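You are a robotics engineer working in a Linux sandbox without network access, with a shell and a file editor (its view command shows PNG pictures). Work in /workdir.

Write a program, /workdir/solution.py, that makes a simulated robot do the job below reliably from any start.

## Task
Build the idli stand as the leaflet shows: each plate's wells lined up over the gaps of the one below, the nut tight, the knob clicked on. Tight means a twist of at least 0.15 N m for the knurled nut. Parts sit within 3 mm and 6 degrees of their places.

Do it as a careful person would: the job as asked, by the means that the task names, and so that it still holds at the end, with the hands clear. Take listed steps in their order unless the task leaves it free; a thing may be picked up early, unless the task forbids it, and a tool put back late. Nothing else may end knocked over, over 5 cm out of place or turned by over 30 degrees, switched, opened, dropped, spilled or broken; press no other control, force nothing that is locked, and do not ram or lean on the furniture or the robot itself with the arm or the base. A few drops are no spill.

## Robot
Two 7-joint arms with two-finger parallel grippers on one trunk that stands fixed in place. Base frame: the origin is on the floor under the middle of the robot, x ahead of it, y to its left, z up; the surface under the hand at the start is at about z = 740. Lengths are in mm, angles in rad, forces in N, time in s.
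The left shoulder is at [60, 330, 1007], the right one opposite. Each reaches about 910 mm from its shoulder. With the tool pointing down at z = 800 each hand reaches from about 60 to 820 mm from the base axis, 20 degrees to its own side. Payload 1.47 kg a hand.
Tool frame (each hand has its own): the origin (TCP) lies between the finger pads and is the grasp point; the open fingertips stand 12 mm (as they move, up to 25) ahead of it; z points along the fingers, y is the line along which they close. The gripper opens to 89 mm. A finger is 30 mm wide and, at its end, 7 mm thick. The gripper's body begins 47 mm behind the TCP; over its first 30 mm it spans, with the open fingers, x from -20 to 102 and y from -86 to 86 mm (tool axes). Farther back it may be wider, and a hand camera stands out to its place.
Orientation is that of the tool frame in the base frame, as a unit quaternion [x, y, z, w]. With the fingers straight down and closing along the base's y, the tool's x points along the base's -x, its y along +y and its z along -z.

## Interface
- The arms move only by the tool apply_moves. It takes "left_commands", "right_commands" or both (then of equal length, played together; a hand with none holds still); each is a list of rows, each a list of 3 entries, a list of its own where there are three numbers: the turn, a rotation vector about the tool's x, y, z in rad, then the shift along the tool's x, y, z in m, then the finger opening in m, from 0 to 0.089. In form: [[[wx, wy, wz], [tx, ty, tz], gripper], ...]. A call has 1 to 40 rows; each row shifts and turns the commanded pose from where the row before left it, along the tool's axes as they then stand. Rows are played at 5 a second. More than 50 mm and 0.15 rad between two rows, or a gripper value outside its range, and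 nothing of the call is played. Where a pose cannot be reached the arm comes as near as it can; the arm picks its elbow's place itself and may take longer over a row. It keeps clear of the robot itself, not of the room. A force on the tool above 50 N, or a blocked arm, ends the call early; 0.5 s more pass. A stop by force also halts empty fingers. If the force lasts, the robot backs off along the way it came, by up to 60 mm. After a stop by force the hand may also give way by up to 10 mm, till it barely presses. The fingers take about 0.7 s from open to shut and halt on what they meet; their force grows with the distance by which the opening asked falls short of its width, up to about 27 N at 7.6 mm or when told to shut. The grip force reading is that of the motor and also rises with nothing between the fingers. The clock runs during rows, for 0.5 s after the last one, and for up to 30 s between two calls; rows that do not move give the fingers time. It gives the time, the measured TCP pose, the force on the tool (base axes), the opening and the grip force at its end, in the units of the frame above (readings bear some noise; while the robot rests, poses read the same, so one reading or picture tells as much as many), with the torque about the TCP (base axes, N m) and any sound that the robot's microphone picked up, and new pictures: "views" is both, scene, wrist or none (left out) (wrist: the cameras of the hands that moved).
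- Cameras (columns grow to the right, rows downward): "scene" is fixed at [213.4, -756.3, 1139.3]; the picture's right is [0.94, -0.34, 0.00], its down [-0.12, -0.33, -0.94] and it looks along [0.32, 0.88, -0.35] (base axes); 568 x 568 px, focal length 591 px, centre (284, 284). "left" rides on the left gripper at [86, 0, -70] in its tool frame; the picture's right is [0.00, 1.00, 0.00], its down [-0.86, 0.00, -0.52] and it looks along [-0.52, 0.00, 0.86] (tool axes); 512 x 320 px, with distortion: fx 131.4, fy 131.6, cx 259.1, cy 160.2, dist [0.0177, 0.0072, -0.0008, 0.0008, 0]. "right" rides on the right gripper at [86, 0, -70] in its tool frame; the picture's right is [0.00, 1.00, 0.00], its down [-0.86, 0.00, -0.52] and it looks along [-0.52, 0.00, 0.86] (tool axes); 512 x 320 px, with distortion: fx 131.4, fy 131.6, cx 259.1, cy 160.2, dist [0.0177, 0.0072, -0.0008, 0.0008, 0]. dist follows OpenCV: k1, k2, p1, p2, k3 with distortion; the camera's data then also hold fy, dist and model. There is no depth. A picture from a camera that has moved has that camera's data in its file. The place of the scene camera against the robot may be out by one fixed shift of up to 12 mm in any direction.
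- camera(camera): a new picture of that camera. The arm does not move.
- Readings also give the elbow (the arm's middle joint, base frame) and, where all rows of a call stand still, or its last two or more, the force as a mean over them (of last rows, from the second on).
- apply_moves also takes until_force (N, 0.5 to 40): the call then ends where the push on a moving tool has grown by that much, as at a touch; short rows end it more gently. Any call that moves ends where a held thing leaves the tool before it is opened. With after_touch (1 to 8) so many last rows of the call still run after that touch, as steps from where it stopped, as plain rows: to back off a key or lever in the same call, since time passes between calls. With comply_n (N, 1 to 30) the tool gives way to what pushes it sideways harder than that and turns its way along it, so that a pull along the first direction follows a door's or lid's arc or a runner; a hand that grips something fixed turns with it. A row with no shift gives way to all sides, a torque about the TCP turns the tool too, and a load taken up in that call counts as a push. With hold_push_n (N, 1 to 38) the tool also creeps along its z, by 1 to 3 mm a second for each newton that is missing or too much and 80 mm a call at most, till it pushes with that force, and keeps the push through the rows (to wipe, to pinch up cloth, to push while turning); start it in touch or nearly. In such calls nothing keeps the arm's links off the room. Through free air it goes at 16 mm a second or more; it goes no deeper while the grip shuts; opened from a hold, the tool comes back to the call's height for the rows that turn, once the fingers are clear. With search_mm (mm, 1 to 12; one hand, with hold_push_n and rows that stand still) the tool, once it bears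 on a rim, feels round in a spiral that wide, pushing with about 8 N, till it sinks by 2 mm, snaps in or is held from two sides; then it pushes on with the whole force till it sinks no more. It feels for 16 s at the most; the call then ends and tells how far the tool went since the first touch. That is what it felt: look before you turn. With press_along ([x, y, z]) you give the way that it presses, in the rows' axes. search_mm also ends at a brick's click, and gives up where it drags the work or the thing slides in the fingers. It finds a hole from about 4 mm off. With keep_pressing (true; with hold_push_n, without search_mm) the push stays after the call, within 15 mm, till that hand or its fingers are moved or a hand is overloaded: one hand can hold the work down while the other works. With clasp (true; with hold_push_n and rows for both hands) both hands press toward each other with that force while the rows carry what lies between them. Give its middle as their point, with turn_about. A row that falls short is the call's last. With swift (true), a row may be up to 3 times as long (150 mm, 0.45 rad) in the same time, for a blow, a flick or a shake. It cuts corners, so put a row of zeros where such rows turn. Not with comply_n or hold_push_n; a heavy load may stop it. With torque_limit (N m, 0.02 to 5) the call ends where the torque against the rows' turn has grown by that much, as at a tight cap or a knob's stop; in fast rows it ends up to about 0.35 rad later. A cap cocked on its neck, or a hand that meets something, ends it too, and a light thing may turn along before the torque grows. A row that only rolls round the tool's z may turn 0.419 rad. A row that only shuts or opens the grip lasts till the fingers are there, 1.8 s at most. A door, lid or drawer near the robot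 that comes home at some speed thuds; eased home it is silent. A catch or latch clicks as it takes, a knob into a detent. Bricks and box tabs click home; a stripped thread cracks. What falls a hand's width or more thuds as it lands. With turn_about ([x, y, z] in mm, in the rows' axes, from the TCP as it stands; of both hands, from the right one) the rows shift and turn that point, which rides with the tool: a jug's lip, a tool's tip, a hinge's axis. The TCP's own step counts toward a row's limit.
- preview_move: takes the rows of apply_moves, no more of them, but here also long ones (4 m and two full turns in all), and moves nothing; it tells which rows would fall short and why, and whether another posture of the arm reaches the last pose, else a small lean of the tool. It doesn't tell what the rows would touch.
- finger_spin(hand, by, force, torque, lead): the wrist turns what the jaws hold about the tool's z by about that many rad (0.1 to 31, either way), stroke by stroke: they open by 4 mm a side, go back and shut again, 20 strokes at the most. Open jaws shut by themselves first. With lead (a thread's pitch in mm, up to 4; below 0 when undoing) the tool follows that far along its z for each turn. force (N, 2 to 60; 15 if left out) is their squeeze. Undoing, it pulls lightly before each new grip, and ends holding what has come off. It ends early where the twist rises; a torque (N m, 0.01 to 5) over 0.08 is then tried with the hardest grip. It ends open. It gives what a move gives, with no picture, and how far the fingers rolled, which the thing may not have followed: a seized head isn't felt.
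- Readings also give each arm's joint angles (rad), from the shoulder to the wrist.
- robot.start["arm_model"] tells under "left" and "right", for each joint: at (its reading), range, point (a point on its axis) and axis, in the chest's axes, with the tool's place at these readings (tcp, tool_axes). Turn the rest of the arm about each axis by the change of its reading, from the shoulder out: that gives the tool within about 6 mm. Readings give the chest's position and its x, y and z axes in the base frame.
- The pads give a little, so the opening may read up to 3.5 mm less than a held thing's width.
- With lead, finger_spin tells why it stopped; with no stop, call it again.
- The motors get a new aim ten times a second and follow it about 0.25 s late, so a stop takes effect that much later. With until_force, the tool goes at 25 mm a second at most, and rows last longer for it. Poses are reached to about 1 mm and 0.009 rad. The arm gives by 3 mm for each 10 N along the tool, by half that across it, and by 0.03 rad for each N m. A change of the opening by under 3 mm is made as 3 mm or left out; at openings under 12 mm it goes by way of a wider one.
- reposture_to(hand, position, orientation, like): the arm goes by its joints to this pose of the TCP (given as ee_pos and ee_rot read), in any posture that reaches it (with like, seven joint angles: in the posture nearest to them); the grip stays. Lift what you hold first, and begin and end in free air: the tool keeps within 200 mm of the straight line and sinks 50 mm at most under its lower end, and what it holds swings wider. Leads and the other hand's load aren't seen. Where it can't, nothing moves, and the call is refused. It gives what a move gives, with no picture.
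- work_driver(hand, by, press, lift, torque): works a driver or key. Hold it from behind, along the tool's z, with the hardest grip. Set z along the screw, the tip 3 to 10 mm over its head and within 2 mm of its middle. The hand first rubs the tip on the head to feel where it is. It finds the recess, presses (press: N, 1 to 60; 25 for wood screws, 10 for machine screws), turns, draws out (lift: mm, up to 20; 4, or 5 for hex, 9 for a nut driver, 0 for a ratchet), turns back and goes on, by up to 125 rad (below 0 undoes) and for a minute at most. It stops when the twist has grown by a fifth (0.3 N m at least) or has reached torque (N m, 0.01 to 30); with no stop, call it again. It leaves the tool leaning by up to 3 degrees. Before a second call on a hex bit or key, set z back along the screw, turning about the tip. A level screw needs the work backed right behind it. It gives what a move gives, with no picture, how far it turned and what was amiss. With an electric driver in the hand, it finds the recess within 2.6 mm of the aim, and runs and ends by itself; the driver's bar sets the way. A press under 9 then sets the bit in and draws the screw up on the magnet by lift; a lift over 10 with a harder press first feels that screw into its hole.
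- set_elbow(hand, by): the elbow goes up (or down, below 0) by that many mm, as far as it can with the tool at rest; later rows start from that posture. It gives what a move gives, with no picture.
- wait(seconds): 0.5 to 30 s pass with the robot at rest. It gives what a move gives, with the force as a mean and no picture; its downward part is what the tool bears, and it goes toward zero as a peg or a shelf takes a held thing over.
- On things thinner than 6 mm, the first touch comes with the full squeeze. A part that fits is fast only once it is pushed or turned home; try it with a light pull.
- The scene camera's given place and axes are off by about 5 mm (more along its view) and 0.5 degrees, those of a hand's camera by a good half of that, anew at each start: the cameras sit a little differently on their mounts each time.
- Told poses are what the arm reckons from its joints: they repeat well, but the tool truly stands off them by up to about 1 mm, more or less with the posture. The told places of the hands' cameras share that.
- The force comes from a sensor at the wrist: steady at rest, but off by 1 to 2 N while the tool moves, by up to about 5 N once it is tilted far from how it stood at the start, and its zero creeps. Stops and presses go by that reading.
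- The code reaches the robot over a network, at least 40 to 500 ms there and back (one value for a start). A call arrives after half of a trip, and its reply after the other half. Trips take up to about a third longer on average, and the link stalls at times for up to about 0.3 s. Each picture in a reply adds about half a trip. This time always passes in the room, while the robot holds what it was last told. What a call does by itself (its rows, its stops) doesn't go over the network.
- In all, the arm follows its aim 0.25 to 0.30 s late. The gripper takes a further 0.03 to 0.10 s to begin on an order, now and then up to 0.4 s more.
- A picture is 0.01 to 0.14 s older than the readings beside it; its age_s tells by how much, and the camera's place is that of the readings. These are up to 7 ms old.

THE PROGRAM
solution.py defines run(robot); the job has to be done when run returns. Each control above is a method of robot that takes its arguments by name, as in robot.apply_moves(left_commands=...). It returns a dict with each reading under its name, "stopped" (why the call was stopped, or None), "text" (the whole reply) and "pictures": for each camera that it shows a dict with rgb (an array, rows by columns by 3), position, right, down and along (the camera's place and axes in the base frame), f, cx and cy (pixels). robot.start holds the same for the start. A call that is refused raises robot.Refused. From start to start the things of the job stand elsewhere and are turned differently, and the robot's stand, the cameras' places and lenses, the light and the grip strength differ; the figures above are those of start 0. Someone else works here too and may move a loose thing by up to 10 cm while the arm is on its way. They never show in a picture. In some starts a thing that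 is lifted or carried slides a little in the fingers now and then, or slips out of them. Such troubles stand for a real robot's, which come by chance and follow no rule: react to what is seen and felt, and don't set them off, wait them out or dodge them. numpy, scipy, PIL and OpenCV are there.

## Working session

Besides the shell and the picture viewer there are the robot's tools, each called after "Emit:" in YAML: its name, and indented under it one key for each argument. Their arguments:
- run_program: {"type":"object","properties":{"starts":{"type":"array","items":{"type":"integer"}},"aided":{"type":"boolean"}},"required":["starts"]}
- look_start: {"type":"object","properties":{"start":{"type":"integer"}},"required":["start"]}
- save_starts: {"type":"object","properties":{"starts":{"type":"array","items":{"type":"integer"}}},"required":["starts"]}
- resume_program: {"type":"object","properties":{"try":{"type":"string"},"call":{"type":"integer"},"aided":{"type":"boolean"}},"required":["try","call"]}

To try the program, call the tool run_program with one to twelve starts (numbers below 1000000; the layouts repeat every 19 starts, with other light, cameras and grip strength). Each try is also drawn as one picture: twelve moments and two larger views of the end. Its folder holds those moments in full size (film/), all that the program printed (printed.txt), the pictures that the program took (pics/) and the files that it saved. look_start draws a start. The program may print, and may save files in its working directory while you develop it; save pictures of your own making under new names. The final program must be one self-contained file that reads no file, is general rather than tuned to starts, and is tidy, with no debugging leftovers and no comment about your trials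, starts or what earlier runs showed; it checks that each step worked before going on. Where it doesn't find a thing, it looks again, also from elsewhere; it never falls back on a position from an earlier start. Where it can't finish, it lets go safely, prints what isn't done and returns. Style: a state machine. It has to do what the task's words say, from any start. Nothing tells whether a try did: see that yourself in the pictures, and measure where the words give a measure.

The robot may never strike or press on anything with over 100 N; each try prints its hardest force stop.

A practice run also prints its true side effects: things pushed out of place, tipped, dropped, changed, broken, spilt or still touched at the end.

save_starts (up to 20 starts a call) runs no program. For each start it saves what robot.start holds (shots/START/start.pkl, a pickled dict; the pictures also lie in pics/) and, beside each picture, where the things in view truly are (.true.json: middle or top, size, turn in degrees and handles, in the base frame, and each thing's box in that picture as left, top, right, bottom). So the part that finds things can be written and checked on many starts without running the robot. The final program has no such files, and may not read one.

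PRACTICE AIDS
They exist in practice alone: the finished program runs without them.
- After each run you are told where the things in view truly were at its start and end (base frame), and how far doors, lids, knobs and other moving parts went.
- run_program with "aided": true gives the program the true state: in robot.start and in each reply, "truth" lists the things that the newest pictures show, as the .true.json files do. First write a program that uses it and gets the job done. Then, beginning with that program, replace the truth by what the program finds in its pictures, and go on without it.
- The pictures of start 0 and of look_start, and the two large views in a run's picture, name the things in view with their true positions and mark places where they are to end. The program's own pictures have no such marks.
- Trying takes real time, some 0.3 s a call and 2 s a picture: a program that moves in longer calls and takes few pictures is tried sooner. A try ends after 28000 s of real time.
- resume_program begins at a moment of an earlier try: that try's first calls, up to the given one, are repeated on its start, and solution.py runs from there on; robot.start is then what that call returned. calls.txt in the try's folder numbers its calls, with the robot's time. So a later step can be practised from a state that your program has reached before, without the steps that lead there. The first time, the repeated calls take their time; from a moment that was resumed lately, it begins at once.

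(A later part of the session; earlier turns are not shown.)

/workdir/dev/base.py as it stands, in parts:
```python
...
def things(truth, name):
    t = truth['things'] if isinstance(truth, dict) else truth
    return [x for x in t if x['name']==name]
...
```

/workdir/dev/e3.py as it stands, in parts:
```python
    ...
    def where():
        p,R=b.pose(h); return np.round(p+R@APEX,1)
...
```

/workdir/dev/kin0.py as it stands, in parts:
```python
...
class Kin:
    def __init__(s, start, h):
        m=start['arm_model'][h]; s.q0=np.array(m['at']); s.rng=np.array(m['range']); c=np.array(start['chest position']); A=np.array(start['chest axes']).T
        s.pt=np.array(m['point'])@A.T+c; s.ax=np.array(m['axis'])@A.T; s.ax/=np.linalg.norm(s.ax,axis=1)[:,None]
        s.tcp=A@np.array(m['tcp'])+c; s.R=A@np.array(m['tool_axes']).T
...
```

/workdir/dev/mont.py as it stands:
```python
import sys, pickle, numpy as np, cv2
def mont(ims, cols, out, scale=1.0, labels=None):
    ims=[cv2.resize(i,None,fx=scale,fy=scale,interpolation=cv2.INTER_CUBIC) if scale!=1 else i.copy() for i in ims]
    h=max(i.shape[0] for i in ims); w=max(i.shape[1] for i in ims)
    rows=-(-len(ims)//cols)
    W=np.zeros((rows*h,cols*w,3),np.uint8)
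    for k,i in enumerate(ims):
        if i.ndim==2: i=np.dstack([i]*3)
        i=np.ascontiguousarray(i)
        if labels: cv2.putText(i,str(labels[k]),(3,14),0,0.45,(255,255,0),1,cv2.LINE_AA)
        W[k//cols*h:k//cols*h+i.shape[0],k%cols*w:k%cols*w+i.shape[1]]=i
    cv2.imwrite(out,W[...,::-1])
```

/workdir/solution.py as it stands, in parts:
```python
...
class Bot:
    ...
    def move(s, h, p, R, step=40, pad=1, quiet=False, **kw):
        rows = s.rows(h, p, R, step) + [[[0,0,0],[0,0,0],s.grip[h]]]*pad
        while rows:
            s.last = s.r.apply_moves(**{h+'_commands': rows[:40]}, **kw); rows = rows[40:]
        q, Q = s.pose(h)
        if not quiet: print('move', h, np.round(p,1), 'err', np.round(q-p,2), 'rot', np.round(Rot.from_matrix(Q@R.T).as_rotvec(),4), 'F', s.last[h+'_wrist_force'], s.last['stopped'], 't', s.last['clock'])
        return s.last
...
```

```bash
cd /workdir/dev
cat > m0_head.py <<'EOF'
"""Builds the idli stand: five plates and spacers in turn, the hood, the nut and the knob.

Lengths are in mm and angles in rad.  A pose is a 4 x 4 matrix in the base frame.  The frame
of a part has its z along the bore and its origin at the lower mouth of the bore.
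"""
from dataclasses import dataclass, field

import cv2
import numpy as np
from scipy import ndimage, optimize
from scipy.spatial.transform import Rotation

DEG = np.pi / 180
UP = np.array([0.0, 0.0, 1.0])
SIDES = ("left", "right")

TABLE_Z = 740.0
BOARD_Z = 749.0
ROD_TOP = TABLE_Z + 184.0
ROD_RADIUS = 4.0
BOSS_Z = TABLE_Z + 24.0
FOOT_RADIUS = 58.0
LEAFLET_WIDTH, LEAFLET_HEIGHT, LEAFLET_LEAN = 420.0, 265.0, 33 * DEG


@dataclass(frozen=True)
class Kind:
    """The measures of one sort of part."""
    name: str
    radius: float       # of its widest outline
    width: float        # where the fingers take it
    length: float       # of the bore
    hang: float         # how far it reaches below the bore
    grip_z: float       # where the fingertips end


PLATE = Kind("plate", 68.0, 20.0, 11.0, 9.0, 3.0)
SPACER = Kind("spacer", 10.0, 20.0, 13.0, 0.0, 2.0)
HOOD = Kind("hood", 68.0, 20.0, 11.0, 9.0, 4.0)
NUT = Kind("nut", 14.0, 28.0, 12.0, 0.0, 2.5)
KNOB = Kind("knob", 17.0, 34.0, 31.0, 0.0, 15.0)
STEPS = (PLATE, SPACER) * 5 + (HOOD, NUT, KNOB)


class Trouble(Exception):
    """A step did not work."""


# ------------------------------------------------------------------------------------ poses

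def turn(axis, angle):
    """Rotation(s) about the x, y or z axis."""
    angle = np.asarray(angle, float)
    i, j = {"x": (1, 2), "y": (2, 0), "z": (0, 1)}[axis]
    out = np.tile(np.eye(4), angle.shape + (1, 1))
    out[..., i, i] = out[..., j, j] = np.cos(angle)
    out[..., j, i] = np.sin(angle)
    out[..., i, j] = -np.sin(angle)
    return out


def shift(x, y, z):
    out = np.eye(4)
    out[:3, 3] = x, y, z
    return out


def twist(step):
    """The pose for a shift (three numbers) and a rotation vector (three more)."""
    out = shift(*step[:3])
    out[:3, :3] = Rotation.from_rotvec(step[3:]).as_matrix()
    return out


def apply(pose, points):
    return np.asarray(points) @ np.swapaxes(pose[..., :3, :3], -1, -2) + pose[..., None, :3, 3]


def placed(pose, position):
    out = pose.copy()
    out[:3, 3] = position
    return out


def unit(vectors):
    return vectors / np.maximum(np.linalg.norm(vectors, axis=-1, keepdims=True), 1e-9)


def wrap(angle, period=2 * np.pi):
    return (angle + period / 2) % period - period / 2


def tilt_of(pose):
    return np.arccos(np.clip(pose[2, 2], -1, 1))


def swing(start, end):
    """The least rotation that takes one direction into another."""
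    axis = np.cross(start, end)
    return twist(np.r_[0, 0, 0, unit(axis) * np.arctan2(np.linalg.norm(axis), np.dot(start, end))])


def levelled(pose):
    return placed(swing(pose[:3, 2], UP) @ pose, pose[:3, 3])


def yaw_of(pose):
    level = levelled(pose)
    return np.arctan2(level[1, 0], level[0, 0])


def blend(start, end, count):
    """So many even steps from one pose to another, the first pose left out."""
    share = np.arange(1, count + 1)[:, None] / count
    spin = Rotation.from_matrix(start[:3, :3].T @ end[:3, :3]).as_rotvec()
    out = np.tile(np.eye(4), (count, 1, 1))
    out[:, :3, :3] = start[:3, :3] @ Rotation.from_rotvec(share * spin).as_matrix()
    out[:, :3, 3] = start[:3, 3] + share * (end[:3, 3] - start[:3, 3])
    return out


def hand_pose(facing, lean):
    """Fingers down, the camera behind them, their tips swung forward by lean."""
    return turn("z", facing) @ turn("y", np.pi - lean)


def ring(radius, z, count):
    angle = np.arange(count) * 2 * np.pi / count
    return np.stack([radius * np.cos(angle), radius * np.sin(angle), np.full(count, z)], -1)
EOF
cat > m1_arm.py <<'EOF'


# ------------------------------------------------------------------------------------- arms

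UPPER_ARM = np.array([52.5, 0.0, 293.0])
FOREARM = np.array([-77.5, 0.0, 342.5])
WRIST_OFFSET = np.array([-76.0, 0.0, 97.0])
FLANGE_TO_TOOL = shift(0, 0, 149.8) @ turn("z", np.pi)
STRAIGHT_ELBOW = np.arctan2(UPPER_ARM[0], UPPER_ARM[2]) - np.arctan2(FOREARM[0], FOREARM[2])
FINGER_HALF_WIDTH = 15.0


def finger_reach(opening):
    """How far the fingertips stand ahead of the tool's origin."""
    return np.interp(opening, (20, 30, 40, 60, 89), (25.5, 25.2, 24.3, 21.3, 12.6))


def gripper_balls(opening):
    """Balls (x, y, z, radius) that fill out the gripper, in its own axes."""
    tip, side = finger_reach(opening), opening / 2
    balls = []
    for sign in (-1, 1):
        for x in (-11.5, 0, 11.5):
            balls += [(x, sign * (side + 3.5), tip - z, 3.5) for z in (3.5, 12)]
        balls += [(x, sign * (side + 7), tip - z, 8) for x in (-8, 8) for z in (24, 42)]
        balls += [(0, sign * (side + 38), -52, 13), (0, sign * 28, -70, 26), (0, sign * 18, -115, 36)]
    balls += [(-42, 0, -102, 19), (-42, 0, -120, 19), (88, 0, -84, 20), (60, 0, -115, 14), (0, 0, -170, 48)]
    return np.array(balls, float)


class Kinematics:
    """The model of one arm, for many postures at a time."""

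    def __init__(self, start, side):
        model = start["arm_model"][side]
        self.shoulder = np.add(start["chest position"], model["point"][0])
        self.roll = np.sign(model["axis"][0][2])
        self.limits = np.array(model["range"])
        self.limits[3] = STRAIGHT_ELBOW + 0.1, self.limits[3, 1] - 0.1

    def frames(self, q):
        """The frames of the seven joints, and the tool's pose."""
        pose, joints = shift(*self.shoulder), []
        for i, link in enumerate((None, None, None, UPPER_ARM, FOREARM, None, WRIST_OFFSET)):
            if link is not None:
                pose = pose @ shift(*link)
            pose = pose @ (turn("y", q[..., i]) if i % 2 else turn("z", self.roll * q[..., i]))
            joints.append(pose)
        return np.stack(joints, -3), pose @ FLANGE_TO_TOOL

    def jacobian(self, joints, tool):
        axes = np.where(np.arange(7)[:, None] % 2, joints[..., :3, 1], self.roll * joints[..., :3, 2])
        levers = (tool[..., None, :3, 3] - joints[..., :3, 3]) / 500
        return np.swapaxes(np.concatenate([np.cross(axes, levers), axes], -1), -1, -2)

    def postures(self, tool, count):
        """The easiest few postures that reach a pose."""
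        q7 = np.tile(np.linspace(-2.9, 2.9, 59), 2)
        hand = tool @ np.linalg.inv(FLANGE_TO_TOOL) @ turn("z", -self.roll * q7) @ shift(*-WRIST_OFFSET)
        span = hand[:, :3, 3] - self.shoulder
        upper, fore = np.linalg.norm(UPPER_ARM), np.linalg.norm(FOREARM)
        with np.errstate(invalid="ignore", divide="ignore"):
            bend = np.arccos(((span ** 2).sum(1) - upper ** 2 - fore ** 2) / (2 * upper * fore))
            q4 = bend + STRAIGHT_ELBOW
            local = unit(UPPER_ARM @ turn("y", q4)[:, :3, :3] + FOREARM)
            seen = np.einsum("nji,nj->ni", hand[:, :3, :3], unit(span))
            spread = np.arccos(local[:, 2] / np.hypot(seen[:, 0], seen[:, 2]))
        q6 = wrap(np.repeat([1, -1], len(q7) // 2) * spread - np.arctan2(seen[:, 0], seen[:, 2]))
        before = hand @ turn("y", -q6)
        seen = np.einsum("nji,nj->ni", before[:, :3, :3], span)
        q5 = wrap(np.arctan2(local[:, 1], local[:, 0]) - np.arctan2(seen[:, 1], seen[:, 0]))
        top = before @ turn("z", -q5) @ turn("y", -q4)
        q1, q3 = np.arctan2(top[:, 1, 2], top[:, 0, 2]), np.arctan2(top[:, 2, 1], -top[:, 2, 0])
        q2 = np.arccos(np.clip(top[:, 2, 2], -1, 1))
        flip = np.abs(q1) + np.abs(q3) > np.pi
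        q = np.stack([self.roll * wrap(q1 + np.pi * flip), np.where(flip, -q2, q2),
                      self.roll * wrap(q3 + np.pi * flip), q4, self.roll * q5, q6, q7], -1)
        q = q[np.isfinite(q).all(1)]
        strain, best = self.strain(q), []
        for i in np.argsort(strain):
            if strain[i] < 1 and len(best) < count and all(np.abs(q[i] - b).max() > 0.4 for b in best):
                best.append(q[i])
        return best

    def follow(self, q, paths):
        """The postures along tool paths when the joints move least, and each path's worst miss."""
        track, miss = [], np.zeros(len(q))
        for goal in np.swapaxes(paths, 0, 1):
            for _ in range(3):
                joints, tool = self.frames(q)
                spin = np.cross(tool[:, :3, :3], goal[:, :3, :3], axis=1).sum(2) / 2
                error = np.hstack([(goal[:, :3, 3] - tool[:, :3, 3]) / 500, spin])
                jac = self.jacobian(joints, tool)
                pull = np.linalg.solve(jac @ np.swapaxes(jac, 1, 2) + 1e-4 * np.eye(6), error[..., None])
                q = np.clip(q + (jac * pull).sum(1), *self.limits.T)
            track.append(q)
            miss = np.maximum(miss, np.linalg.norm(error, axis=1))
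        return np.stack(track, 1), miss

    def strain(self, q):
        """About 0 in an easy posture; 1 at a joint's end, a singularity or a low elbow."""
        joints, tool = self.frames(q)
        margin = np.minimum(q - self.limits[:, 0], self.limits[:, 1] - q).min(-1)
        jac = self.jacobian(joints, tool)
        weakest = np.sqrt(np.abs(np.linalg.eigvalsh(jac @ np.swapaxes(jac, -1, -2))[..., 0]))
        span = unit(joints[..., 4, :3, 3] - self.shoulder)
        upright = (unit(np.cross(span, joints[..., 3, :3, 3] - self.shoulder)) * unit(np.cross(span, UP))).sum(-1)
        return (np.maximum(0, (0.5 - margin) / 0.46) ** 2 + np.maximum(0, (0.2 - weakest) / 0.17) ** 2
                + 0.8 * (1 - upright))

    def link_balls(self, q):
        """The middles of balls of radius 65 that fill out the forearm and the wrist."""
        joints, _ = self.frames(q)
        elbow, wrist, flange = (joints[..., i, :3, 3] for i in (3, 4, 6))
        return np.stack([elbow, flange, (wrist + flange) / 2]
                        + [wrist + share * (elbow - wrist) for share in (0, 0.2, 0.4, 0.7)], -2)
EOF
cat > t_k.py <<'EOF'
exec(open('m0_head.py').read()+open('m1_arm.py').read())
import pickle,time
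np.set_printoptions(precision=2,suppress=True,linewidth=190)
st=pickle.load(open('../shots/0/start.pkl','rb'))
for h in SIDES:
    k=Kinematics(st,h); q=np.array(st[h+'_joint angles']); J,T=k.frames(q); print(T[:3].ravel(),st[h+'_ee_pos'])
    for p in k.postures(T,3): print(p,np.abs(k.frames(p)[1]-T).max(),k.strain(p))
for z,lean in ((790,37),(1020,37),(800,0),(990,0)):
  print('z',z,'lean',lean); print('    ',' '.join('%4d'%a for a in range(-180,180,15)))
  for D in (240,300,400,500,600,700,750,800,840):
    row=[]
    for a in range(-180,180,15):
        T=shift(60+D*np.cos(.3),-330+D*np.sin(.3),z)@hand_pose(.3+a*DEG,lean*DEG); ps=k.postures(T,1)
        row.append('%4.1f'%k.strain(ps[0]) if ps else '   .')
    print('%4d'%D,' '.join(row))
EOF
python3 t_k.py
```

```text
[  -1.     -0.      0.    415.34   -0.      1.      0.    204.14   -0.      0.     -1.   1031.38] [415.2, 204.0, 1031.7]
[ 0.99 -0.41 -0.55  2.2  -0.22  1.31 -2.6 ] 1.1368683772161603e-13 0.04181344027193212
[ 1.42 -0.58 -0.85  2.18 -0.44  1.39 -2.4 ] 1.1368683772161603e-13 0.13285828350712414
[ 0.34 -0.34  0.    2.2  -0.    1.28 -2.8 ] 2.8421709430404007e-13 0.28522617536020944
[  -1.     -0.     -0.    456.2    -0.      1.     -0.    -78.5     0.     -0.     -1.   1025.14] [456.0, -78.3, 1026.0]
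[-0.16 -0.04  0.72  1.91  0.03  1.27 -2.6 ] 6.821210263296962e-13 0.010280622188532543
[-0.93  0.48  1.75  1.88 -0.48  1.38 -2.2 ] 2.2737367544323206e-13 0.15513045397087377
[ 1.85 -0.1  -1.23  1.91 -0.1   1.27 -2.5 ] 2.2737367544323206e-13 0.31068895365611354
z 790 lean 37
     -180 -165 -150 -135 -120 -105  -90  -75  -60  -45  -30  -15    0   15   30   45   60   75   90  105  120  135  150  165
 240  0.0  0.0  0.0  0.0  0.2  0.2  0.1  0.0  0.1  0.5  0.9    .    .    .  0.9  0.5  0.1  0.0  0.1  0.2  0.2  0.0  0.0  0.0
 300  0.0  0.0  0.0  0.0  0.0  0.0  0.0  0.0  0.0  0.2  0.4  0.7  0.9  0.7  0.4  0.1  0.0  0.0  0.0  0.0  0.0  0.0  0.0  0.0
 400  0.0  0.0  0.0  0.0  0.0  0.0  0.0  0.0  0.0  0.1  0.1  0.1  0.2  0.1  0.1  0.1  0.0  0.0  0.0  0.0  0.0  0.0  0.0  0.0
 500  0.0  0.0  0.0  0.0  0.0  0.0  0.0  0.0  0.0  0.0  0.0  0.0  0.1  0.0  0.0  0.0  0.0  0.0  0.0  0.0  0.0  0.0  0.0  0.0
 600    .    .    .    .  0.1  0.0  0.0  0.0  0.0  0.0  0.1  0.0  0.1  0.0  0.1  0.0  0.0  0.0  0.0  0.0  0.1    .    .    .
 700    .    .    .    .    .    .  1.0  0.0  0.0  0.0  0.0  0.0  0.0  0.0  0.0  0.0  0.0  0.0  1.0    .    .    .    .    .
 750    .    .    .    .    .    .    .    .  0.1  0.0  0.0  0.0  0.0  0.0  0.0  0.0  0.1    .    .    .    .    .    .    .
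 800    .    .    .    .    .    .    .    .    .  0.5  0.1  0.0  0.1  0.0  0.1  0.5    .    .    .    .    .    .    .    .
 840    .    .    .    .    .    .    .    .    .    .    .  0.7  0.8  0.7    .    .    .    .    .    .    .    .    .    .
z 1020 lean 37
     -180 -165 -150 -135 -120 -105  -90  -75  -60  -45  -30  -15    0   15   30   45   60   75   90  105  120  135  150  165
 240  0.0  0.0  0.0  0.0  0.0  0.0  0.0  0.0  0.0  0.0  0.0  0.0  0.1  0.0  0.0  0.0  0.0  0.0  0.0  0.0  0.0  0.0  0.0  0.0
 300  0.0  0.0  0.0  0.0  0.0  0.0  0.0  0.0  0.0  0.0  0.0  0.0  0.0  0.0  0.0  0.0  0.0  0.0  0.0  0.0  0.0  0.0  0.0  0.0
 400  0.0  0.0  0.0  0.0  0.0  0.0  0.0  0.0  0.0  0.0  0.0  0.0  0.0  0.0  0.0  0.0  0.0  0.0  0.0  0.0  0.0  0.0  0.0  0.0
 500  0.9  0.6  0.1  0.0  0.0  0.0  0.0  0.0  0.0  0.0  0.0  0.0  0.1  0.0  0.0  0.0  0.0  0.0  0.0  0.0  0.0  0.0  0.1  0.6
 600    .    .    .    .    .  0.2  0.0  0.0  0.0  0.0  0.0  0.0  0.1  0.0  0.0  0.0  0.0  0.0  0.0  0.2    .    .    .    .
 700    .    .    .    .    .    .    .  0.6  0.0  0.0  0.0  0.0  0.1  0.0  0.0  0.0  0.0  0.6    .    .    .    .    .    .
 750    .    .    .    .    .    .    .    .    .  0.1  0.0  0.0  0.2  0.0  0.0  0.1    .    .    .    .    .    .    .    .
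 800    .    .    .    .    .    .    .    .    .    .  0.5  0.1  0.5  0.1  0.5    .    .    .    .    .    .    .    .    .
 840    .    .    .    .    .    .    .    .    .    .    .    .    .    .    .    .    .    .    .    .    .    .    .    .
z 800 lean 0
     -180 -165 -150 -135 -120 -105  -90  -75  -60  -45  -30  -15    0   15   30   45   60   75   90  105  120  135  150  165
 240  0.2  0.2  0.2  0.2  0.2  0.2  0.2  0.2  0.2  0.2  0.2  0.2  0.2  0.2  0.2  0.2  0.2  0.2  0.2  0.2  0.2  0.2  0.2  0.2
 300  0.1  0.1  0.1  0.1  0.1  0.1  0.1  0.1  0.1  0.1  0.1  0.1  0.1  0.1  0.1  0.1  0.1  0.1  0.1  0.1  0.1  0.1  0.1  0.1
 400  0.0  0.0  0.0  0.0  0.0  0.0  0.0  0.0  0.0  0.0  0.0  0.1  0.1  0.1  0.0  0.0  0.0  0.0  0.0  0.0  0.0  0.0  0.0  0.0
 500  0.0  0.0  0.0  0.0  0.0  0.0  0.0  0.0  0.0  0.0  0.0  0.0  0.1  0.0  0.0  0.0  0.0  0.0  0.0  0.0  0.0  0.0  0.0  0.0
 600  0.0  0.0  0.0  0.0  0.0  0.0  0.0  0.0  0.0  0.0  0.0  0.1  0.3  0.1  0.0  0.0  0.0  0.0  0.0  0.0  0.0  0.0  0.0  0.0
 700  0.2  0.2  0.2  0.2  0.2  0.2  0.2  0.2  0.2  0.2  0.2  0.4  0.9  0.4  0.2  0.2  0.2  0.2  0.2  0.2  0.2  0.2  0.2  0.2
 750    .    .    .    .    .    .    .    .    .    .    .    .    .    .    .    .    .    .    .    .    .    .    .    .
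 800    .    .    .    .    .    .    .    .    .    .    .    .    .    .    .    .    .    .    .    .    .    .    .    .
 840    .    .    .    .    .    .    .    .    .    .    .    .    .    .    .    .    .    .    .    .    .    .    .    .
z 990 lean 0
     -180 -165 -150 -135 -120 -105  -90  -75  -60  -45  -30  -15    0   15   30   45   60   75   90  105  120  135  150  165
 240  0.0  0.0  0.0  0.0  0.0  0.0  0.0  0.0  0.0  0.0  0.0  0.1  0.2  0.1  0.0  0.0  0.0  0.0  0.0  0.0  0.0  0.0  0.0  0.0
 300  0.0  0.0  0.0  0.0  0.0  0.0  0.0  0.0  0.0  0.0  0.0  0.1  0.2  0.1  0.0  0.0  0.0  0.0  0.0  0.0  0.0  0.0  0.0  0.0
 400  0.0  0.0  0.0  0.0  0.0  0.0  0.0  0.0  0.0  0.0  0.0  0.1  0.2  0.1  0.0  0.0  0.0  0.0  0.0  0.0  0.0  0.0  0.0  0.0
 500  0.0  0.0  0.0  0.0  0.0  0.0  0.0  0.0  0.0  0.0  0.0  0.1  0.3  0.1  0.0  0.0  0.0  0.0  0.0  0.0  0.0  0.0  0.0  0.0
 600  0.0  0.0  0.0  0.0  0.0  0.0  0.0  0.0  0.0  0.0  0.0  0.1  0.4  0.1  0.0  0.0  0.0  0.0  0.0  0.0  0.0  0.0  0.0  0.0
 700    .    .    .    .    .    .    .    .    .    .    .    .    .    .    .    .    .    .    .    .    .    .    .    .
 750    .    .    .    .    .    .    .    .    .    .    .    .    .    .    .    .    .    .    .    .    .    .    .    .
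 800    .    .    .    .    .    .    .    .    .    .    .    .    .    .    .    .    .    .    .    .    .    .    .    .
 840    .    .    .    .    .    .    .    .    .    .    .    .    .    .    .    .    .    .    .    .    .    .    .    .
```

```bash
cd /workdir/dev; df -h /workdir | tail -1; cat > m2_hand.py <<'EOF'


class Arm:
    """One arm of the robot: its moves and its newest readings."""

    def __init__(self, robot, side):
        self.robot, self.side = robot, side
        self.model = Kinematics(robot.start, side)
        self.camera = HandCamera()
        self.reply = robot.start
        self.aim = self.pose
        self.gap = 89.0

    def read(self, name):
        return np.array(self.reply[f"{self.side}_{name}"], float)

    @property
    def pose(self):
        out = shift(*self.read("ee_pos"))
        out[:3, :3] = Rotation.from_quat(self.read("ee_rot")).as_matrix()
        return out

    @property
    def joints(self):
        return self.read("joint angles")

    @property
    def opening(self):
        return float(self.read("opening"))

    def view(self):
        return self.camera.view(self.reply["pictures"][self.side], self.read("ee_pos"), self.opening)

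    def play(self, poses, **options):
        """Sends the tool through these poses, one row each; tells whether it got to the last."""
        poses = list(poses)
        while poses:
            batch, poses, rows = poses[:40], poses[40:], []
            for pose in batch:
                step, self.aim = np.linalg.inv(self.aim) @ pose, pose
                rows.append([Rotation.from_matrix(step[:3, :3]).as_rotvec().tolist(),
                             (step[:3, 3] / 1000).tolist(), self.gap / 1000])
            extra = {key: value for key, value in options.items() if key != "views" or not poses}
            self.reply = self.robot.apply_moves(**{f"{self.side}_commands": rows}, **extra)
            if self.reply["stopped"] or np.linalg.norm(self.pose[:3, 3] - self.aim[:3, 3]) > 4:
                self.aim = self.pose
                return False
        return True

    def steps(self, keys, stride):
        poses, last = [], self.aim
        for key in keys:
            change = np.linalg.inv(last) @ key
            angle = Rotation.from_matrix(change[:3, :3]).magnitude()
            poses += list(blend(last, key, int(max(np.linalg.norm(change[:3, 3]) / stride, angle / 0.11)) + 1))
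            last = key
        return poses

    def move(self, *keys, stride=30.0, **options):
        """A move through free air."""
        poses = self.steps(keys, stride)
        if not self.play(poses + [poses[-1]] * 2, **options):
            raise Trouble(f"the {self.side} arm did not get there: {self.reply['stopped']}")

    def look(self, *keys, stride=30.0):
        self.move(*(keys or [self.aim]), stride=stride, views="wrist")
        if self.side not in self.reply["pictures"]:
            self.reply["pictures"] = self.robot.camera(camera=self.side)["pictures"]
        return self.view()

    def feel(self, goal, force, stride):
        """A slow move that ends at a touch; tells whether there was one."""
        return not self.play(self.steps([goal], stride), until_force=force)

    def grip(self, gap):
        self.gap = gap
        self.play([self.aim] * 2)

    def reposture(self, q):
        """Goes to a posture along the straight line between the joint angles."""
        start = self.joints
        pieces = int(np.abs(q - start).max() / 1.0) + 1
        for share in np.arange(1, pieces + 1) / pieces:
            like = start + share * (q - start)
            pose = self.model.frames(like)[1]
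            self.reply = self.robot.reposture_to(
                hand=self.side, position=pose[:3, 3].tolist(),
                orientation=Rotation.from_matrix(pose[:3, :3]).as_quat().tolist(), like=like.tolist())
            self.aim = pose
            if self.reply["stopped"]:
                self.aim = self.pose
                raise Trouble(f"the {self.side} arm was stopped: {self.reply['stopped']}")
EOF
cat > m4_plan.py <<'EOF'


# --------------------------------------------------------------------------------- planning

LEAN = 37 * DEG
TRAVEL_Z = 1030.0
HOVER = 62.0


@dataclass(eq=False)
class Part:
    kind: Kind
    pose: np.ndarray
    blocked: list = field(default_factory=list)     # directions of closing that met something

    @property
    def middle(self):
        return apply(self.pose, [[0, 0, self.kind.length / 2]])[0]

    @property
    def lowest(self):
        rims = np.vstack([ring(self.kind.radius if not self.kind.hang else 40, z, 16)
                          for z in (-self.kind.hang, self.kind.length)])
        return apply(self.pose, rims)[:, 2].min()

    def pillars(self):
        """Upright cylinders (x, y, radius, top) that hold the part."""
        kind, (x, y, z), slope = self.kind, self.middle, np.sin(tilt_of(self.pose))
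        if kind.hang:
            return [(x, y, kind.radius + 2, z + kind.radius * slope), (x, y, 12, z + kind.length / 2 + 2)]
        return [(x, y, kind.radius + 1 + 2 * slope, z + kind.length / 2 + 1 + 5 * slope)]


@dataclass
class Goal:
    """Where a part is to be put."""
    xy: np.ndarray
    z: float
    hover_z: float
    yaw: float = None       # of a plate's wells
    on_rod: bool = True


@dataclass
class Pick:
    arm: Arm
    part: Part
    hold: np.ndarray        # the part's frame in the tool's axes
    lean: float
    entry: np.ndarray       # the posture at the start of the way down
    way_down: list
    cost: float


class World:
    """What is known of the table."""

    def __init__(self):
        self.parts, self.stack = [], []
        self.rod = self.leaflet = self.top_yaw = None

    @property
    def seat_z(self):
        return BOSS_Z + sum(kind.length for kind in self.stack)

    def stand_pillars(self):
        x, y = self.rod
        return [(x, y, PLATE.radius + 2, self.seat_z), (x, y, KNOB.radius, ROD_TOP + 16 * (KNOB in self.stack))]

    def clearance(self, points, radii, pillars):
        """The least gap between balls and the leaflet or the pillars, for each set of balls."""
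        gap = np.full(points.shape[:-1], 100.0)
        for x, y, radius, top in pillars:
            gap = np.minimum(gap, np.maximum(np.hypot(points[..., 0] - x, points[..., 1] - y) - radius,
                                             points[..., 2] - top))
        if self.leaflet is not None:
            back, along, up = np.moveaxis(apply(np.linalg.inv(self.leaflet), points), -1, 0)
            gap = np.minimum(gap, np.maximum.reduce([
                up * np.sin(LEAFLET_LEAN) - back * np.cos(LEAFLET_LEAN),
                np.abs(along) - LEAFLET_WIDTH / 2, up - LEAFLET_HEIGHT]) - 8)
        return (gap - radii).min(-1)

    def pillars(self, but=None):
        return [pillar for part in self.parts if part is not but for pillar in part.pillars()]


def crowding(gap, wanted):
    """0 with the wanted gap to spare, 1 at a touch."""
    return np.clip(1 - gap / wanted, 0, 3) ** 2


def grasp_frames(part, leans):
    """Ways to take a part: its frame, the tool in that frame, the lean and a cost."""
    kind, axis = part.kind, part.pose[:3, 2]
    corner = shift(-FINGER_HALF_WIDTH, 0, -finger_reach(kind.width))
    if tilt_of(part.pose) > 65 * DEG:
        for sign in (1, -1):
            bore = sign * unit(axis * [1, 1, 0])
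            frame = np.eye(4)
            frame[:3] = np.column_stack([-UP, np.cross(bore, -UP), bore, part.middle - bore * kind.length / 2])
            yield frame, shift(kind.radius - 25.5, 0, -6.5) @ hand_pose(0, LEAN) @ corner, LEAN, 0.0
        return
    downhill = np.arctan2(axis[1], axis[0]) - yaw_of(part.pose)
    lifts = (0, 2) if kind is SPACER and tilt_of(part.pose) > 6 * DEG else (0,)
    for facing in downhill + np.arange(24) * 15 * DEG:
        for lift in lifts:
            for lean in leans:
                tips = shift(-1, 0, 0) @ hand_pose(0, lean) @ corner if lean else \
                    hand_pose(0, 0) @ shift(0, 0, corner[2, 3])
                yield part.pose, turn("z", facing) @ shift(0, 0, kind.grip_z + lift) @ tips, lean, 0.1 * lift


def looks_before(grasp):
    """The poses from which a part is looked at, and the last stop above it."""
    side = unit(grasp[:3, 1] * [1, 1, 0])
    return [placed(grasp, grasp[:3, 3] + across * side + height * UP)
            for across, height in ((40, 80), (-40, 80), (0, 30))]


def entry_above(pose, shoulder):
    """The pose at travelling height from which the hand comes down."""
    out = (pose[:3, 3] - shoulder) * [1, 1, 0]
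    reach = np.linalg.norm(out)
    return placed(pose, shoulder * [1, 1, 0] + out * min(1, max(0.75, 600 / reach)) + TRAVEL_Z * UP)


def carry_paths(frame, hold, goal, shoulder):
    """Candidate paths of the tool that bring a part from this frame down to its goal."""
    lifted = placed(frame, frame[:3, 3] + UP * np.clip(805 - frame[2, 3], 0, 50))
    if tilt_of(frame) > 65 * DEG:
        lifted[2, 3] += 30
    level = levelled(lifted)
    hover = np.append(goal.xy, goal.hover_z)
    away = (level[:3, 3] - hover) * [1, 1, 0]
    gate = hover + unit(away) * min(np.linalg.norm(away), 150)
    if goal.yaw is None:
        closing = (level @ np.linalg.inv(hold))[:3, 1]
        bearing = np.arctan2(*(goal.xy - shoulder[:2])[::-1])
        turns = wrap(bearing + np.arange(-80, 81, 20) * DEG - np.arctan2(-closing[0], closing[1]))
    else:
        turns = wrap(goal.yaw - yaw_of(level), 120 * DEG) + np.array([-120, 0, 120]) * DEG
    for angle in turns:
        for drawn in (0, 100):
            low = placed(level, level[:3, 3] + drawn * unit((shoulder - level[:3, 3]) * [1, 1, 0]) + drawn * 0.3 * UP)
            keys = [placed(turn("z", angle * share) @ level, position) for share, position in
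                    ((0.4, (low[:3, 3] + gate) / 2), (0.8, gate), (1, hover), (1, np.append(goal.xy, goal.z)))]
            chain = [frame, lifted, low] + keys
            poses = [blend(a, b, count) for a, b, count in zip(chain, chain[1:], (1, 4, 5, 5, 3, 4))]
            yield np.concatenate(poses) @ np.linalg.inv(hold), 0.04 * abs(angle) + drawn / 2000


class Planner:
    """Chooses grasps, postures and paths that stay in reach and clear of things."""
    DESCENT = 4             # the last poses of a carry path go down to the goal

    def __init__(self, world):
        self.world = world

    def room_for_gripper(self, paths, opening, pillars):
        balls = gripper_balls(opening)
        return self.world.clearance(apply(paths, balls[:, :3]), balls[:, 3], pillars)

    def arm_cost(self, arm, q, paths):
        track, miss = arm.model.follow(q, paths)
        strain = arm.model.strain(track)
        gap = self.world.clearance(arm.model.link_balls(track), 65, self.world.stand_pillars())
        return strain.max(1) + 0.3 * strain.mean(1) + crowding(gap.min(1), 25) + 5 * (miss > 0.004), track

    def carry_cost(self, paths, part, hold):
        """What carry paths cost for coming near things with the gripper or the part."""
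        loose, stand = self.world.pillars(but=part), self.world.stand_pillars()
        flight, kind = paths[:, :-self.DESCENT], part.kind
        rim = apply(flight @ hold, ring(kind.radius - 10, kind.length / 2 - kind.hang / 2, 14))
        return (crowding(self.room_for_gripper(paths[:, 1:], kind.width, loose).min(1), 8)
                + crowding(self.room_for_gripper(flight, kind.width, stand).min(1), 15)
                + crowding(self.world.clearance(rim[:, 1:], 12, loose + stand).min(1), 10))

    def grasp_cost(self, part, grasp, way_down):
        """What a grasp costs for coming near the table or the things round the part."""
        opening, pillars = part.kind.width + 14, self.world.pillars(but=part) + self.world.stand_pillars()
        balls = gripper_balls(opening)
        under = apply(grasp, balls[:, :3])[:, 2] - balls[:, 3]
        tips = balls[:, 3] < 4
        cost = crowding(under[~tips].min() - min(BOARD_Z, part.lowest + 5), 5)
        if part.kind is SPACER and 6 * DEG < tilt_of(part.pose) < 65 * DEG:
            prop = part.middle - 14 * unit(part.pose[:3, 2] * [1, 1, 0])
            pillars.append((*prop[:2], 7, part.lowest + 9))
            cost += crowding(under[tips].min() - part.lowest - 1, 2)
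        cost += sum(0.6 * (abs(grasp[:3, 1] @ closing) > 0.85) for closing in part.blocked)
        return (cost + crowding(self.room_for_gripper(grasp[None], opening, pillars)[0], 5)
                + crowding(self.room_for_gripper(way_down[1:], 60, pillars).min(), 10))

    def pick(self, arm, part, goal, leans):
        """The best way for this arm to take a part to a goal, or None."""
        grasps, rows = [], []
        for frame, tool, lean, cost in grasp_frames(part, leans):
            grasp, hold = frame @ tool, np.linalg.inv(tool)
            postures = arm.model.postures(grasp, 3)
            if not postures:
                continue
            looks = looks_before(grasp)
            keys = [entry_above(looks[0], arm.model.shoulder)] + looks
            way_up = np.concatenate([keys[:0:-1], blend(keys[1], keys[0], 4)])
            cost += self.grasp_cost(part, grasp, way_up)
            if cost < 1:
                paths, costs = map(np.array, zip(*carry_paths(frame, hold, goal, arm.model.shoulder)))
                costs = costs + cost + self.carry_cost(paths, part, hold)
                down, track = self.arm_cost(arm, np.array(postures), np.array([way_up] * len(postures)))
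                for q, extra, entry in zip(postures, down, track[:, -1]):
                    grasps.append(Pick(arm, part, hold, lean, entry, keys, 0.0))
                    rows += [(c + 0.6 * extra, len(grasps) - 1, q, path) for path, c in zip(paths, costs) if extra < 1.4]
        rows = sorted(rows, key=lambda row: row[0])[:700]
        if not rows:
            return None
        costs, owners, q, paths = map(np.array, zip(*rows))
        costs = costs + self.arm_cost(arm, q, paths)[0]
        best = grasps[owners[costs.argmin()]]
        best.cost = costs.min()
        return best if best.cost < 2.2 else None

    def carry(self, arm, part, hold, goal):
        """The best path from where the arm holds a part now to the pose above its goal, or None."""
        paths, costs = map(np.array, zip(*carry_paths(arm.aim @ hold, hold, goal, arm.model.shoulder)))
        costs = costs + self.carry_cost(paths, part, hold)
        costs = costs + self.arm_cost(arm, np.tile(arm.joints, (len(paths), 1)), paths)[0]
        return paths[costs.argmin(), :-self.DESCENT] if costs.min() < 2.2 else None

    def joint_route(self, arm, q):
        """Postures by way of which the empty hand gets to a posture in free air."""
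        model, pillars = arm.model, self.world.pillars() + self.world.stand_pillars()
        start = arm.joints
        middle = (start + q) / 2
        best = None
        for via in (middle, middle - [0, 0.3, 0, 0, 0, 0, 0], middle - [0, 0.5, 0, 0.3, 0, 0, 0],
                    np.array([middle[0], -0.4, middle[2], 1.9, 0, 1.5, middle[6]])):
            line = np.vstack([np.linspace(start, via, 14), np.linspace(via, q, 14)])
            tool = model.frames(line)[1]
            gap = min(self.room_for_gripper(tool, 89, pillars).min(), tool[:, 2, 3].min() - 840,
                      self.world.clearance(model.link_balls(line), 65, pillars).min())
            if best is None or min(gap, 30) > best[0]:
                best = min(gap, 30), [q] if via is middle else [via, q]
        return best[1]
EOF
cat > d_cam.py <<'EOF'

class HandCamera:
    def view(self, pic, pos, opening): return None
EOF
cat > t_p.py <<'EOF'
exec(open('m0_head.py').read()+open('m1_arm.py').read()+open('d_cam.py').read()+open('m2_hand.py').read()+open('m4_plan.py').read())
import pickle,time,json,sys
np.set_printoptions(precision=2,suppress=True,linewidth=190)
KN={'idli plate':PLATE,'brass spacer':SPACER,'drip hood':HOOD,'knurled nut':NUT,'black lifting knob':KNOB}
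def truth_world(i):
    d={}
    for c in ('scene','left','right'):
        for t in json.load(open(f'../shots/{i}/pics/000_{c}.true.json'))['things']: d[(t['name'],tuple(t['centre']))]=t
    w=World()
    for t in d.values():
        if t['name']=='idli stand foot': w.rod=np.array(t['centre'][:2])
        if t['name'] in KN:
            k=KN[t['name']]; h=k.length+k.hang
            P=shift(*t['centre'])@turn('z',(t['yaw']-30)*DEG)@turn('x',t['tilt']*DEG)@shift(0,0,k.hang-h/2)
            w.parts.append(Part(k,P))
    w.leaflet=shift(w.rod[0]+130,w.rod[1],TABLE_Z)
    return w
class Rb: pass
if __name__=='__main__':
  for i in map(int,sys.argv[1:]):
    rb=Rb(); rb.start=pickle.load(open(f'../shots/{i}/start.pkl','rb')); arms={h:Arm(rb,h) for h in SIDES}
    w=truth_world(i); pl=Planner(w); out=[]; t=time.time()
    for p in w.parts:
        h='left' if p.middle[1]>w.rod[1] else 'right'
        g=Goal(w.rod,BOSS_Z,ROD_TOP+HOVER,0.3 if p.kind is PLATE else None) if p.kind not in(NUT,KNOB) else Goal(w.rod,900,ROD_TOP+30)
        r=pl.pick(arms[h],p,g,(0,) if p.kind in (NUT,KNOB) else (LEAN,))
        out.append('%s%s:%s'%(p.kind.name[0],h[0].upper(),'%.2f'%r.cost if r else '--'))
    print(i,' '.join(out),'%.1fs'%((time.time()-t)/len(out)))
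EOF
python3 t_p.py 0 3 5 10 11 13 15 16 17
```

```text
/dev/vda        252G  1.6G   80G   2% /
0 pL:0.29 sL:0.27 pL:0.25 sL:0.25 pL:0.29 sL:0.26 pR:0.27 sR:0.26 pR:0.29 sR:0.26 hR:0.26 nR:0.69 kR:0.92 0.4s
3 pL:0.29 sL:0.27 pL:0.25 sL:0.26 pL:0.37 sL:0.58 pR:0.27 sR:-- pR:0.29 sR:0.27 hR:0.25 nR:-- kR:-- 0.2s
5 pL:0.26 sL:0.26 pL:0.25 sL:0.26 pL:0.27 sL:0.43 pR:0.27 sR:0.25 pR:0.29 sR:0.26 hR:0.26 nR:-- kR:0.01 0.3s
10 pL:0.26 sL:0.26 pL:0.26 sL:0.26 pL:0.36 sL:0.43 pR:0.27 sR:0.26 pR:0.29 sR:0.27 hR:0.25 nR:-- kR:-- 0.3s
11 pL:0.29 sL:0.26 pL:0.25 sL:0.25 pL:0.32 sL:-- pR:0.27 sR:-- pR:0.29 sR:0.28 hR:0.26 nR:-- kR:-- 0.2s
13 pL:0.29 sL:0.26 pL:0.26 sL:0.25 pL:0.33 sL:0.37 pR:0.46 sR:0.39 pR:0.41 sR:0.38 hR:0.39 nR:-- kR:-- 0.2s
15 pL:0.29 sL:0.27 pL:0.31 sL:0.25 pL:0.28 sL:0.25 pR:0.27 sR:0.31 pR:0.30 sR:0.26 hR:0.26 nR:0.62 kR:0.92 0.4s
16 pL:0.28 sL:-- pL:0.28 sL:0.26 pL:0.31 sL:0.26 pR:0.27 sR:0.26 pR:0.29 sR:0.26 hR:0.26 nR:0.09 kR:0.08 0.4s
17 pL:0.29 sL:-- pL:0.29 sL:0.25 pL:0.26 sL:1.46 pR:0.27 sR:0.25 pR:0.30 sR:0.29 hR:0.26 nR:-- kR:0.01 0.3s
```

```bash
cd /workdir/dev; python3 - <<'EOF'
s=open('m4_plan.py').read()
s=s.replace("""        return [(x, y, PLATE.radius + 2, self.seat_z), (x, y, KNOB.radius, ROD_TOP + 16 * (KNOB in self.stack))]""",
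"""        top = (KNOB.radius, ROD_TOP + 20) if KNOB in self.stack else (ROD_RADIUS + 1, ROD_TOP)
        return [(x, y, PLATE.radius + 2, self.seat_z), (x, y, *top)]""")
open('m4_plan.py','w').write(s)
EOF
cat > d_log.py <<'EOF'

import pickle, time
class Spy:
    """dev only: logs replies"""
    def __init__(self, robot):
        self._r=robot; self.start=robot.start; self.Refused=robot.Refused; self.log=[]; self.tag='start'; self.n=0; self.truth=robot.start.get('truth'); self.extra={}
        self.note('start',{},robot.start)
    def note(self,name,kw,r):
        e={k:v for k,v in r.items() if k not in('pictures','truth')}
        e.update(call=self.n,name=name,tag=self.tag,kw={k:(v if 'commands' not in k else len(v)) for k,v in kw.items()},extra=dict(self.extra))
        if r.get('pictures'):
            e['truth']=r.get('truth')
            e['pictures']={c:{**p,'rgb':cv2.imencode('.png',p['rgb'],[cv2.IMWRITE_PNG_COMPRESSION,1])[1]} for c,p in r['pictures'].items()}
        if r.get('truth'): self.truth=r['truth']
        self.log.append(e)
    def __getattr__(self,name):
        f=getattr(self._r,name)
        def g(**kw):
            self.n+=1; r=f(**kw); self.note(name,kw,r); return r
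        return g
    def save(self): pickle.dump(self.log,open('log.pkl','wb'))
EOF
cat > d_job1.py <<'EOF'

KN={'idli plate':PLATE,'brass spacer':SPACER,'drip hood':HOOD,'knurled nut':NUT,'black lifting knob':KNOB}
def tpose(t):
    k=KN[t['name']]; h=k.length+k.hang
    return shift(*t['centre'])@turn('z',(t['yaw']-30)*DEG)@shift(0,0,k.hang-h/2)
def run(robot):
    np.set_printoptions(precision=1,suppress=True,linewidth=190)
    robot=Spy(robot)
    try: job(robot)
    except Exception:
        import traceback; traceback.print_exc(file=__import__('sys').stdout)
    robot.save()
def goto(pl,arm,q):
    if arm.aim[2,3]<TRAVEL_Z-15: arm.move(entry_above(arm.aim,arm.model.shoulder))
    for v in pl.joint_route(arm,q): arm.reposture(v)
def park(pl,arm):
    s=1 if arm.side=='left' else -1
    goto(pl,arm,arm.model.postures(shift(380,s*480,1050)@hand_pose(s*30*DEG,0),1)[0])
def job(robot):
    arms={h:Arm(robot,h) for h in SIDES}; w=World(); pl=Planner(w)
    def tr(kind,near):
        t=min([t for t in robot.truth if KN.get(t['name']) is kind],key=lambda t:np.linalg.norm(np.array(t['centre'])-near)); return t
    def show(kind,near):
        t=tr(kind,near); f=[t for t in robot.truth if 'foot' in t['name']][0]; return t['centre'],t['yaw'],t['tilt'],'foot',f['centre'],f['yaw'],f['tilt']
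    for t in robot.truth:
        if 'foot' in t['name']: w.rod=np.array(t['centre'][:2])
        if t['name'] in KN: w.parts.append(Part(KN[t['name']],tpose(t)))
    w.leaflet=shift(w.rod[0]+140,65,TABLE_Z)
    for a in arms.values(): park(pl,a)
    last=None
    for n,kind in enumerate(STEPS[:11]):
        goal=Goal(w.rod,w.seat_z,ROD_TOP+HOVER,w.top_yaw+60*DEG if kind is PLATE and n else None)
        picks=[pl.pick(arms['left' if p.middle[1]>w.rod[1] else 'right'],p,goal,(LEAN,)) for p in w.parts if p.kind is kind]
        pk=min([p for p in picks if p],key=lambda p:p.cost+0.2*(p.arm is not last)); arm,part=pk.arm,pk.part
        if last and last is not arm: park(pl,last)
        last=arm
        print('==',n,kind.name,arm.side,part.middle,'cost %.2f'%pk.cost,'call',robot.n)
        robot.tag='pre'; robot.extra=dict(kind=kind.name,step=n,pose=part.pose)
        arm.gap=60; goto(pl,arm,pk.entry)
        arm.look(*pk.way_down[:2]); arm.look(pk.way_down[2]); arm.gap=kind.width+14; arm.look(pk.way_down[3])
        grasp=part.pose@np.linalg.inv(pk.hold)
        arm.move(placed(grasp,grasp[:3,3]+12*UP)); hit=arm.feel(grasp,3,2.5); arm.grip(0)
        print('  grip',hit,arm.opening,(arm.pose-grasp)[:3,3],arm.joints)
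        robot.tag='grip'; arm.look()
        path=pl.carry(arm,part,pk.hold,goal); robot.tag='lift'; arm.look(path[0],stride=15); print('  lifted',show(kind,(arm.pose@pk.hold)[:3,3]))
        w.parts.remove(part); robot.tag='hover'
        top=path[-1]; side=unit(top[:3,1]*[1,1,0])
        arm.move(*path[1:]); arm.look(placed(top,top[:3,3]+40*side)); arm.look(placed(top,top[:3,3]-40*side))
        f=[t for t in robot.truth if 'foot' in t['name']][0]; w.rod=np.array(f['centre'][:2])
        at=lambda z,d=(0,0): placed(top@pk.hold,np.append(w.rod+d,z))@np.linalg.inv(pk.hold)
        robot.tag='near'; arm.look(at(ROD_TOP+20),at(ROD_TOP+6)); print('  near',show(kind,(arm.pose@pk.hold)[:3,3]),arm.joints)
        z=lambda:(arm.pose@pk.hold)[:3,3]
        if n in (0,1):
            for d in [(1,0),(2,0),(3,0),(-1,0),(-2,0),(-3,0),(0,1),(0,2),(0,3),(0,-1),(0,-2),(0,-3)]:
                arm.move(at(ROD_TOP+5,d),stride=8); a=z(); hit=arm.feel(at(ROD_TOP-12,d),2.0,1.5)
                print('   probe',d,a,hit,z(),arm.read('wrist_force'),arm.read('moment')*1000); arm.move(at(ROD_TOP+5,d),stride=5)
            robot.tag='near'; arm.look(at(ROD_TOP+6)); print('  near',show(kind,z()))
        hit=arm.feel(at(ROD_TOP-14),2.5,1.5); print('  thread',hit,z())
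        if hit: break
        hit=arm.feel(at(w.seat_z-8),4,4); print('  seat',hit,z(),'want',w.seat_z,arm.read('wrist_force'))
        robot.tag='seat'; arm.grip(kind.width+14)
        back=arm.aim[:3,1]; back=-np.array([back[1],-back[0],0]); p=arm.aim[:3,3]; seat=z()
        robot.tag='after'; arm.look(placed(arm.aim,p+back*6+UP*6),placed(arm.aim,p+back*40+UP*50)); print('  placed',show(kind,seat))
        arm.look(placed(arm.aim,(p+back*30)*[1,1,0]+UP*1020))
        if kind is PLATE: w.top_yaw=yaw_of(top@pk.hold)
        w.stack.append(kind)
    print('end call',robot.n)
EOF
cat m0_head.py m1_arm.py d_cam.py m2_hand.py m4_plan.py d_log.py d_job1.py > ../solution.py
```

```text
(no output)
```

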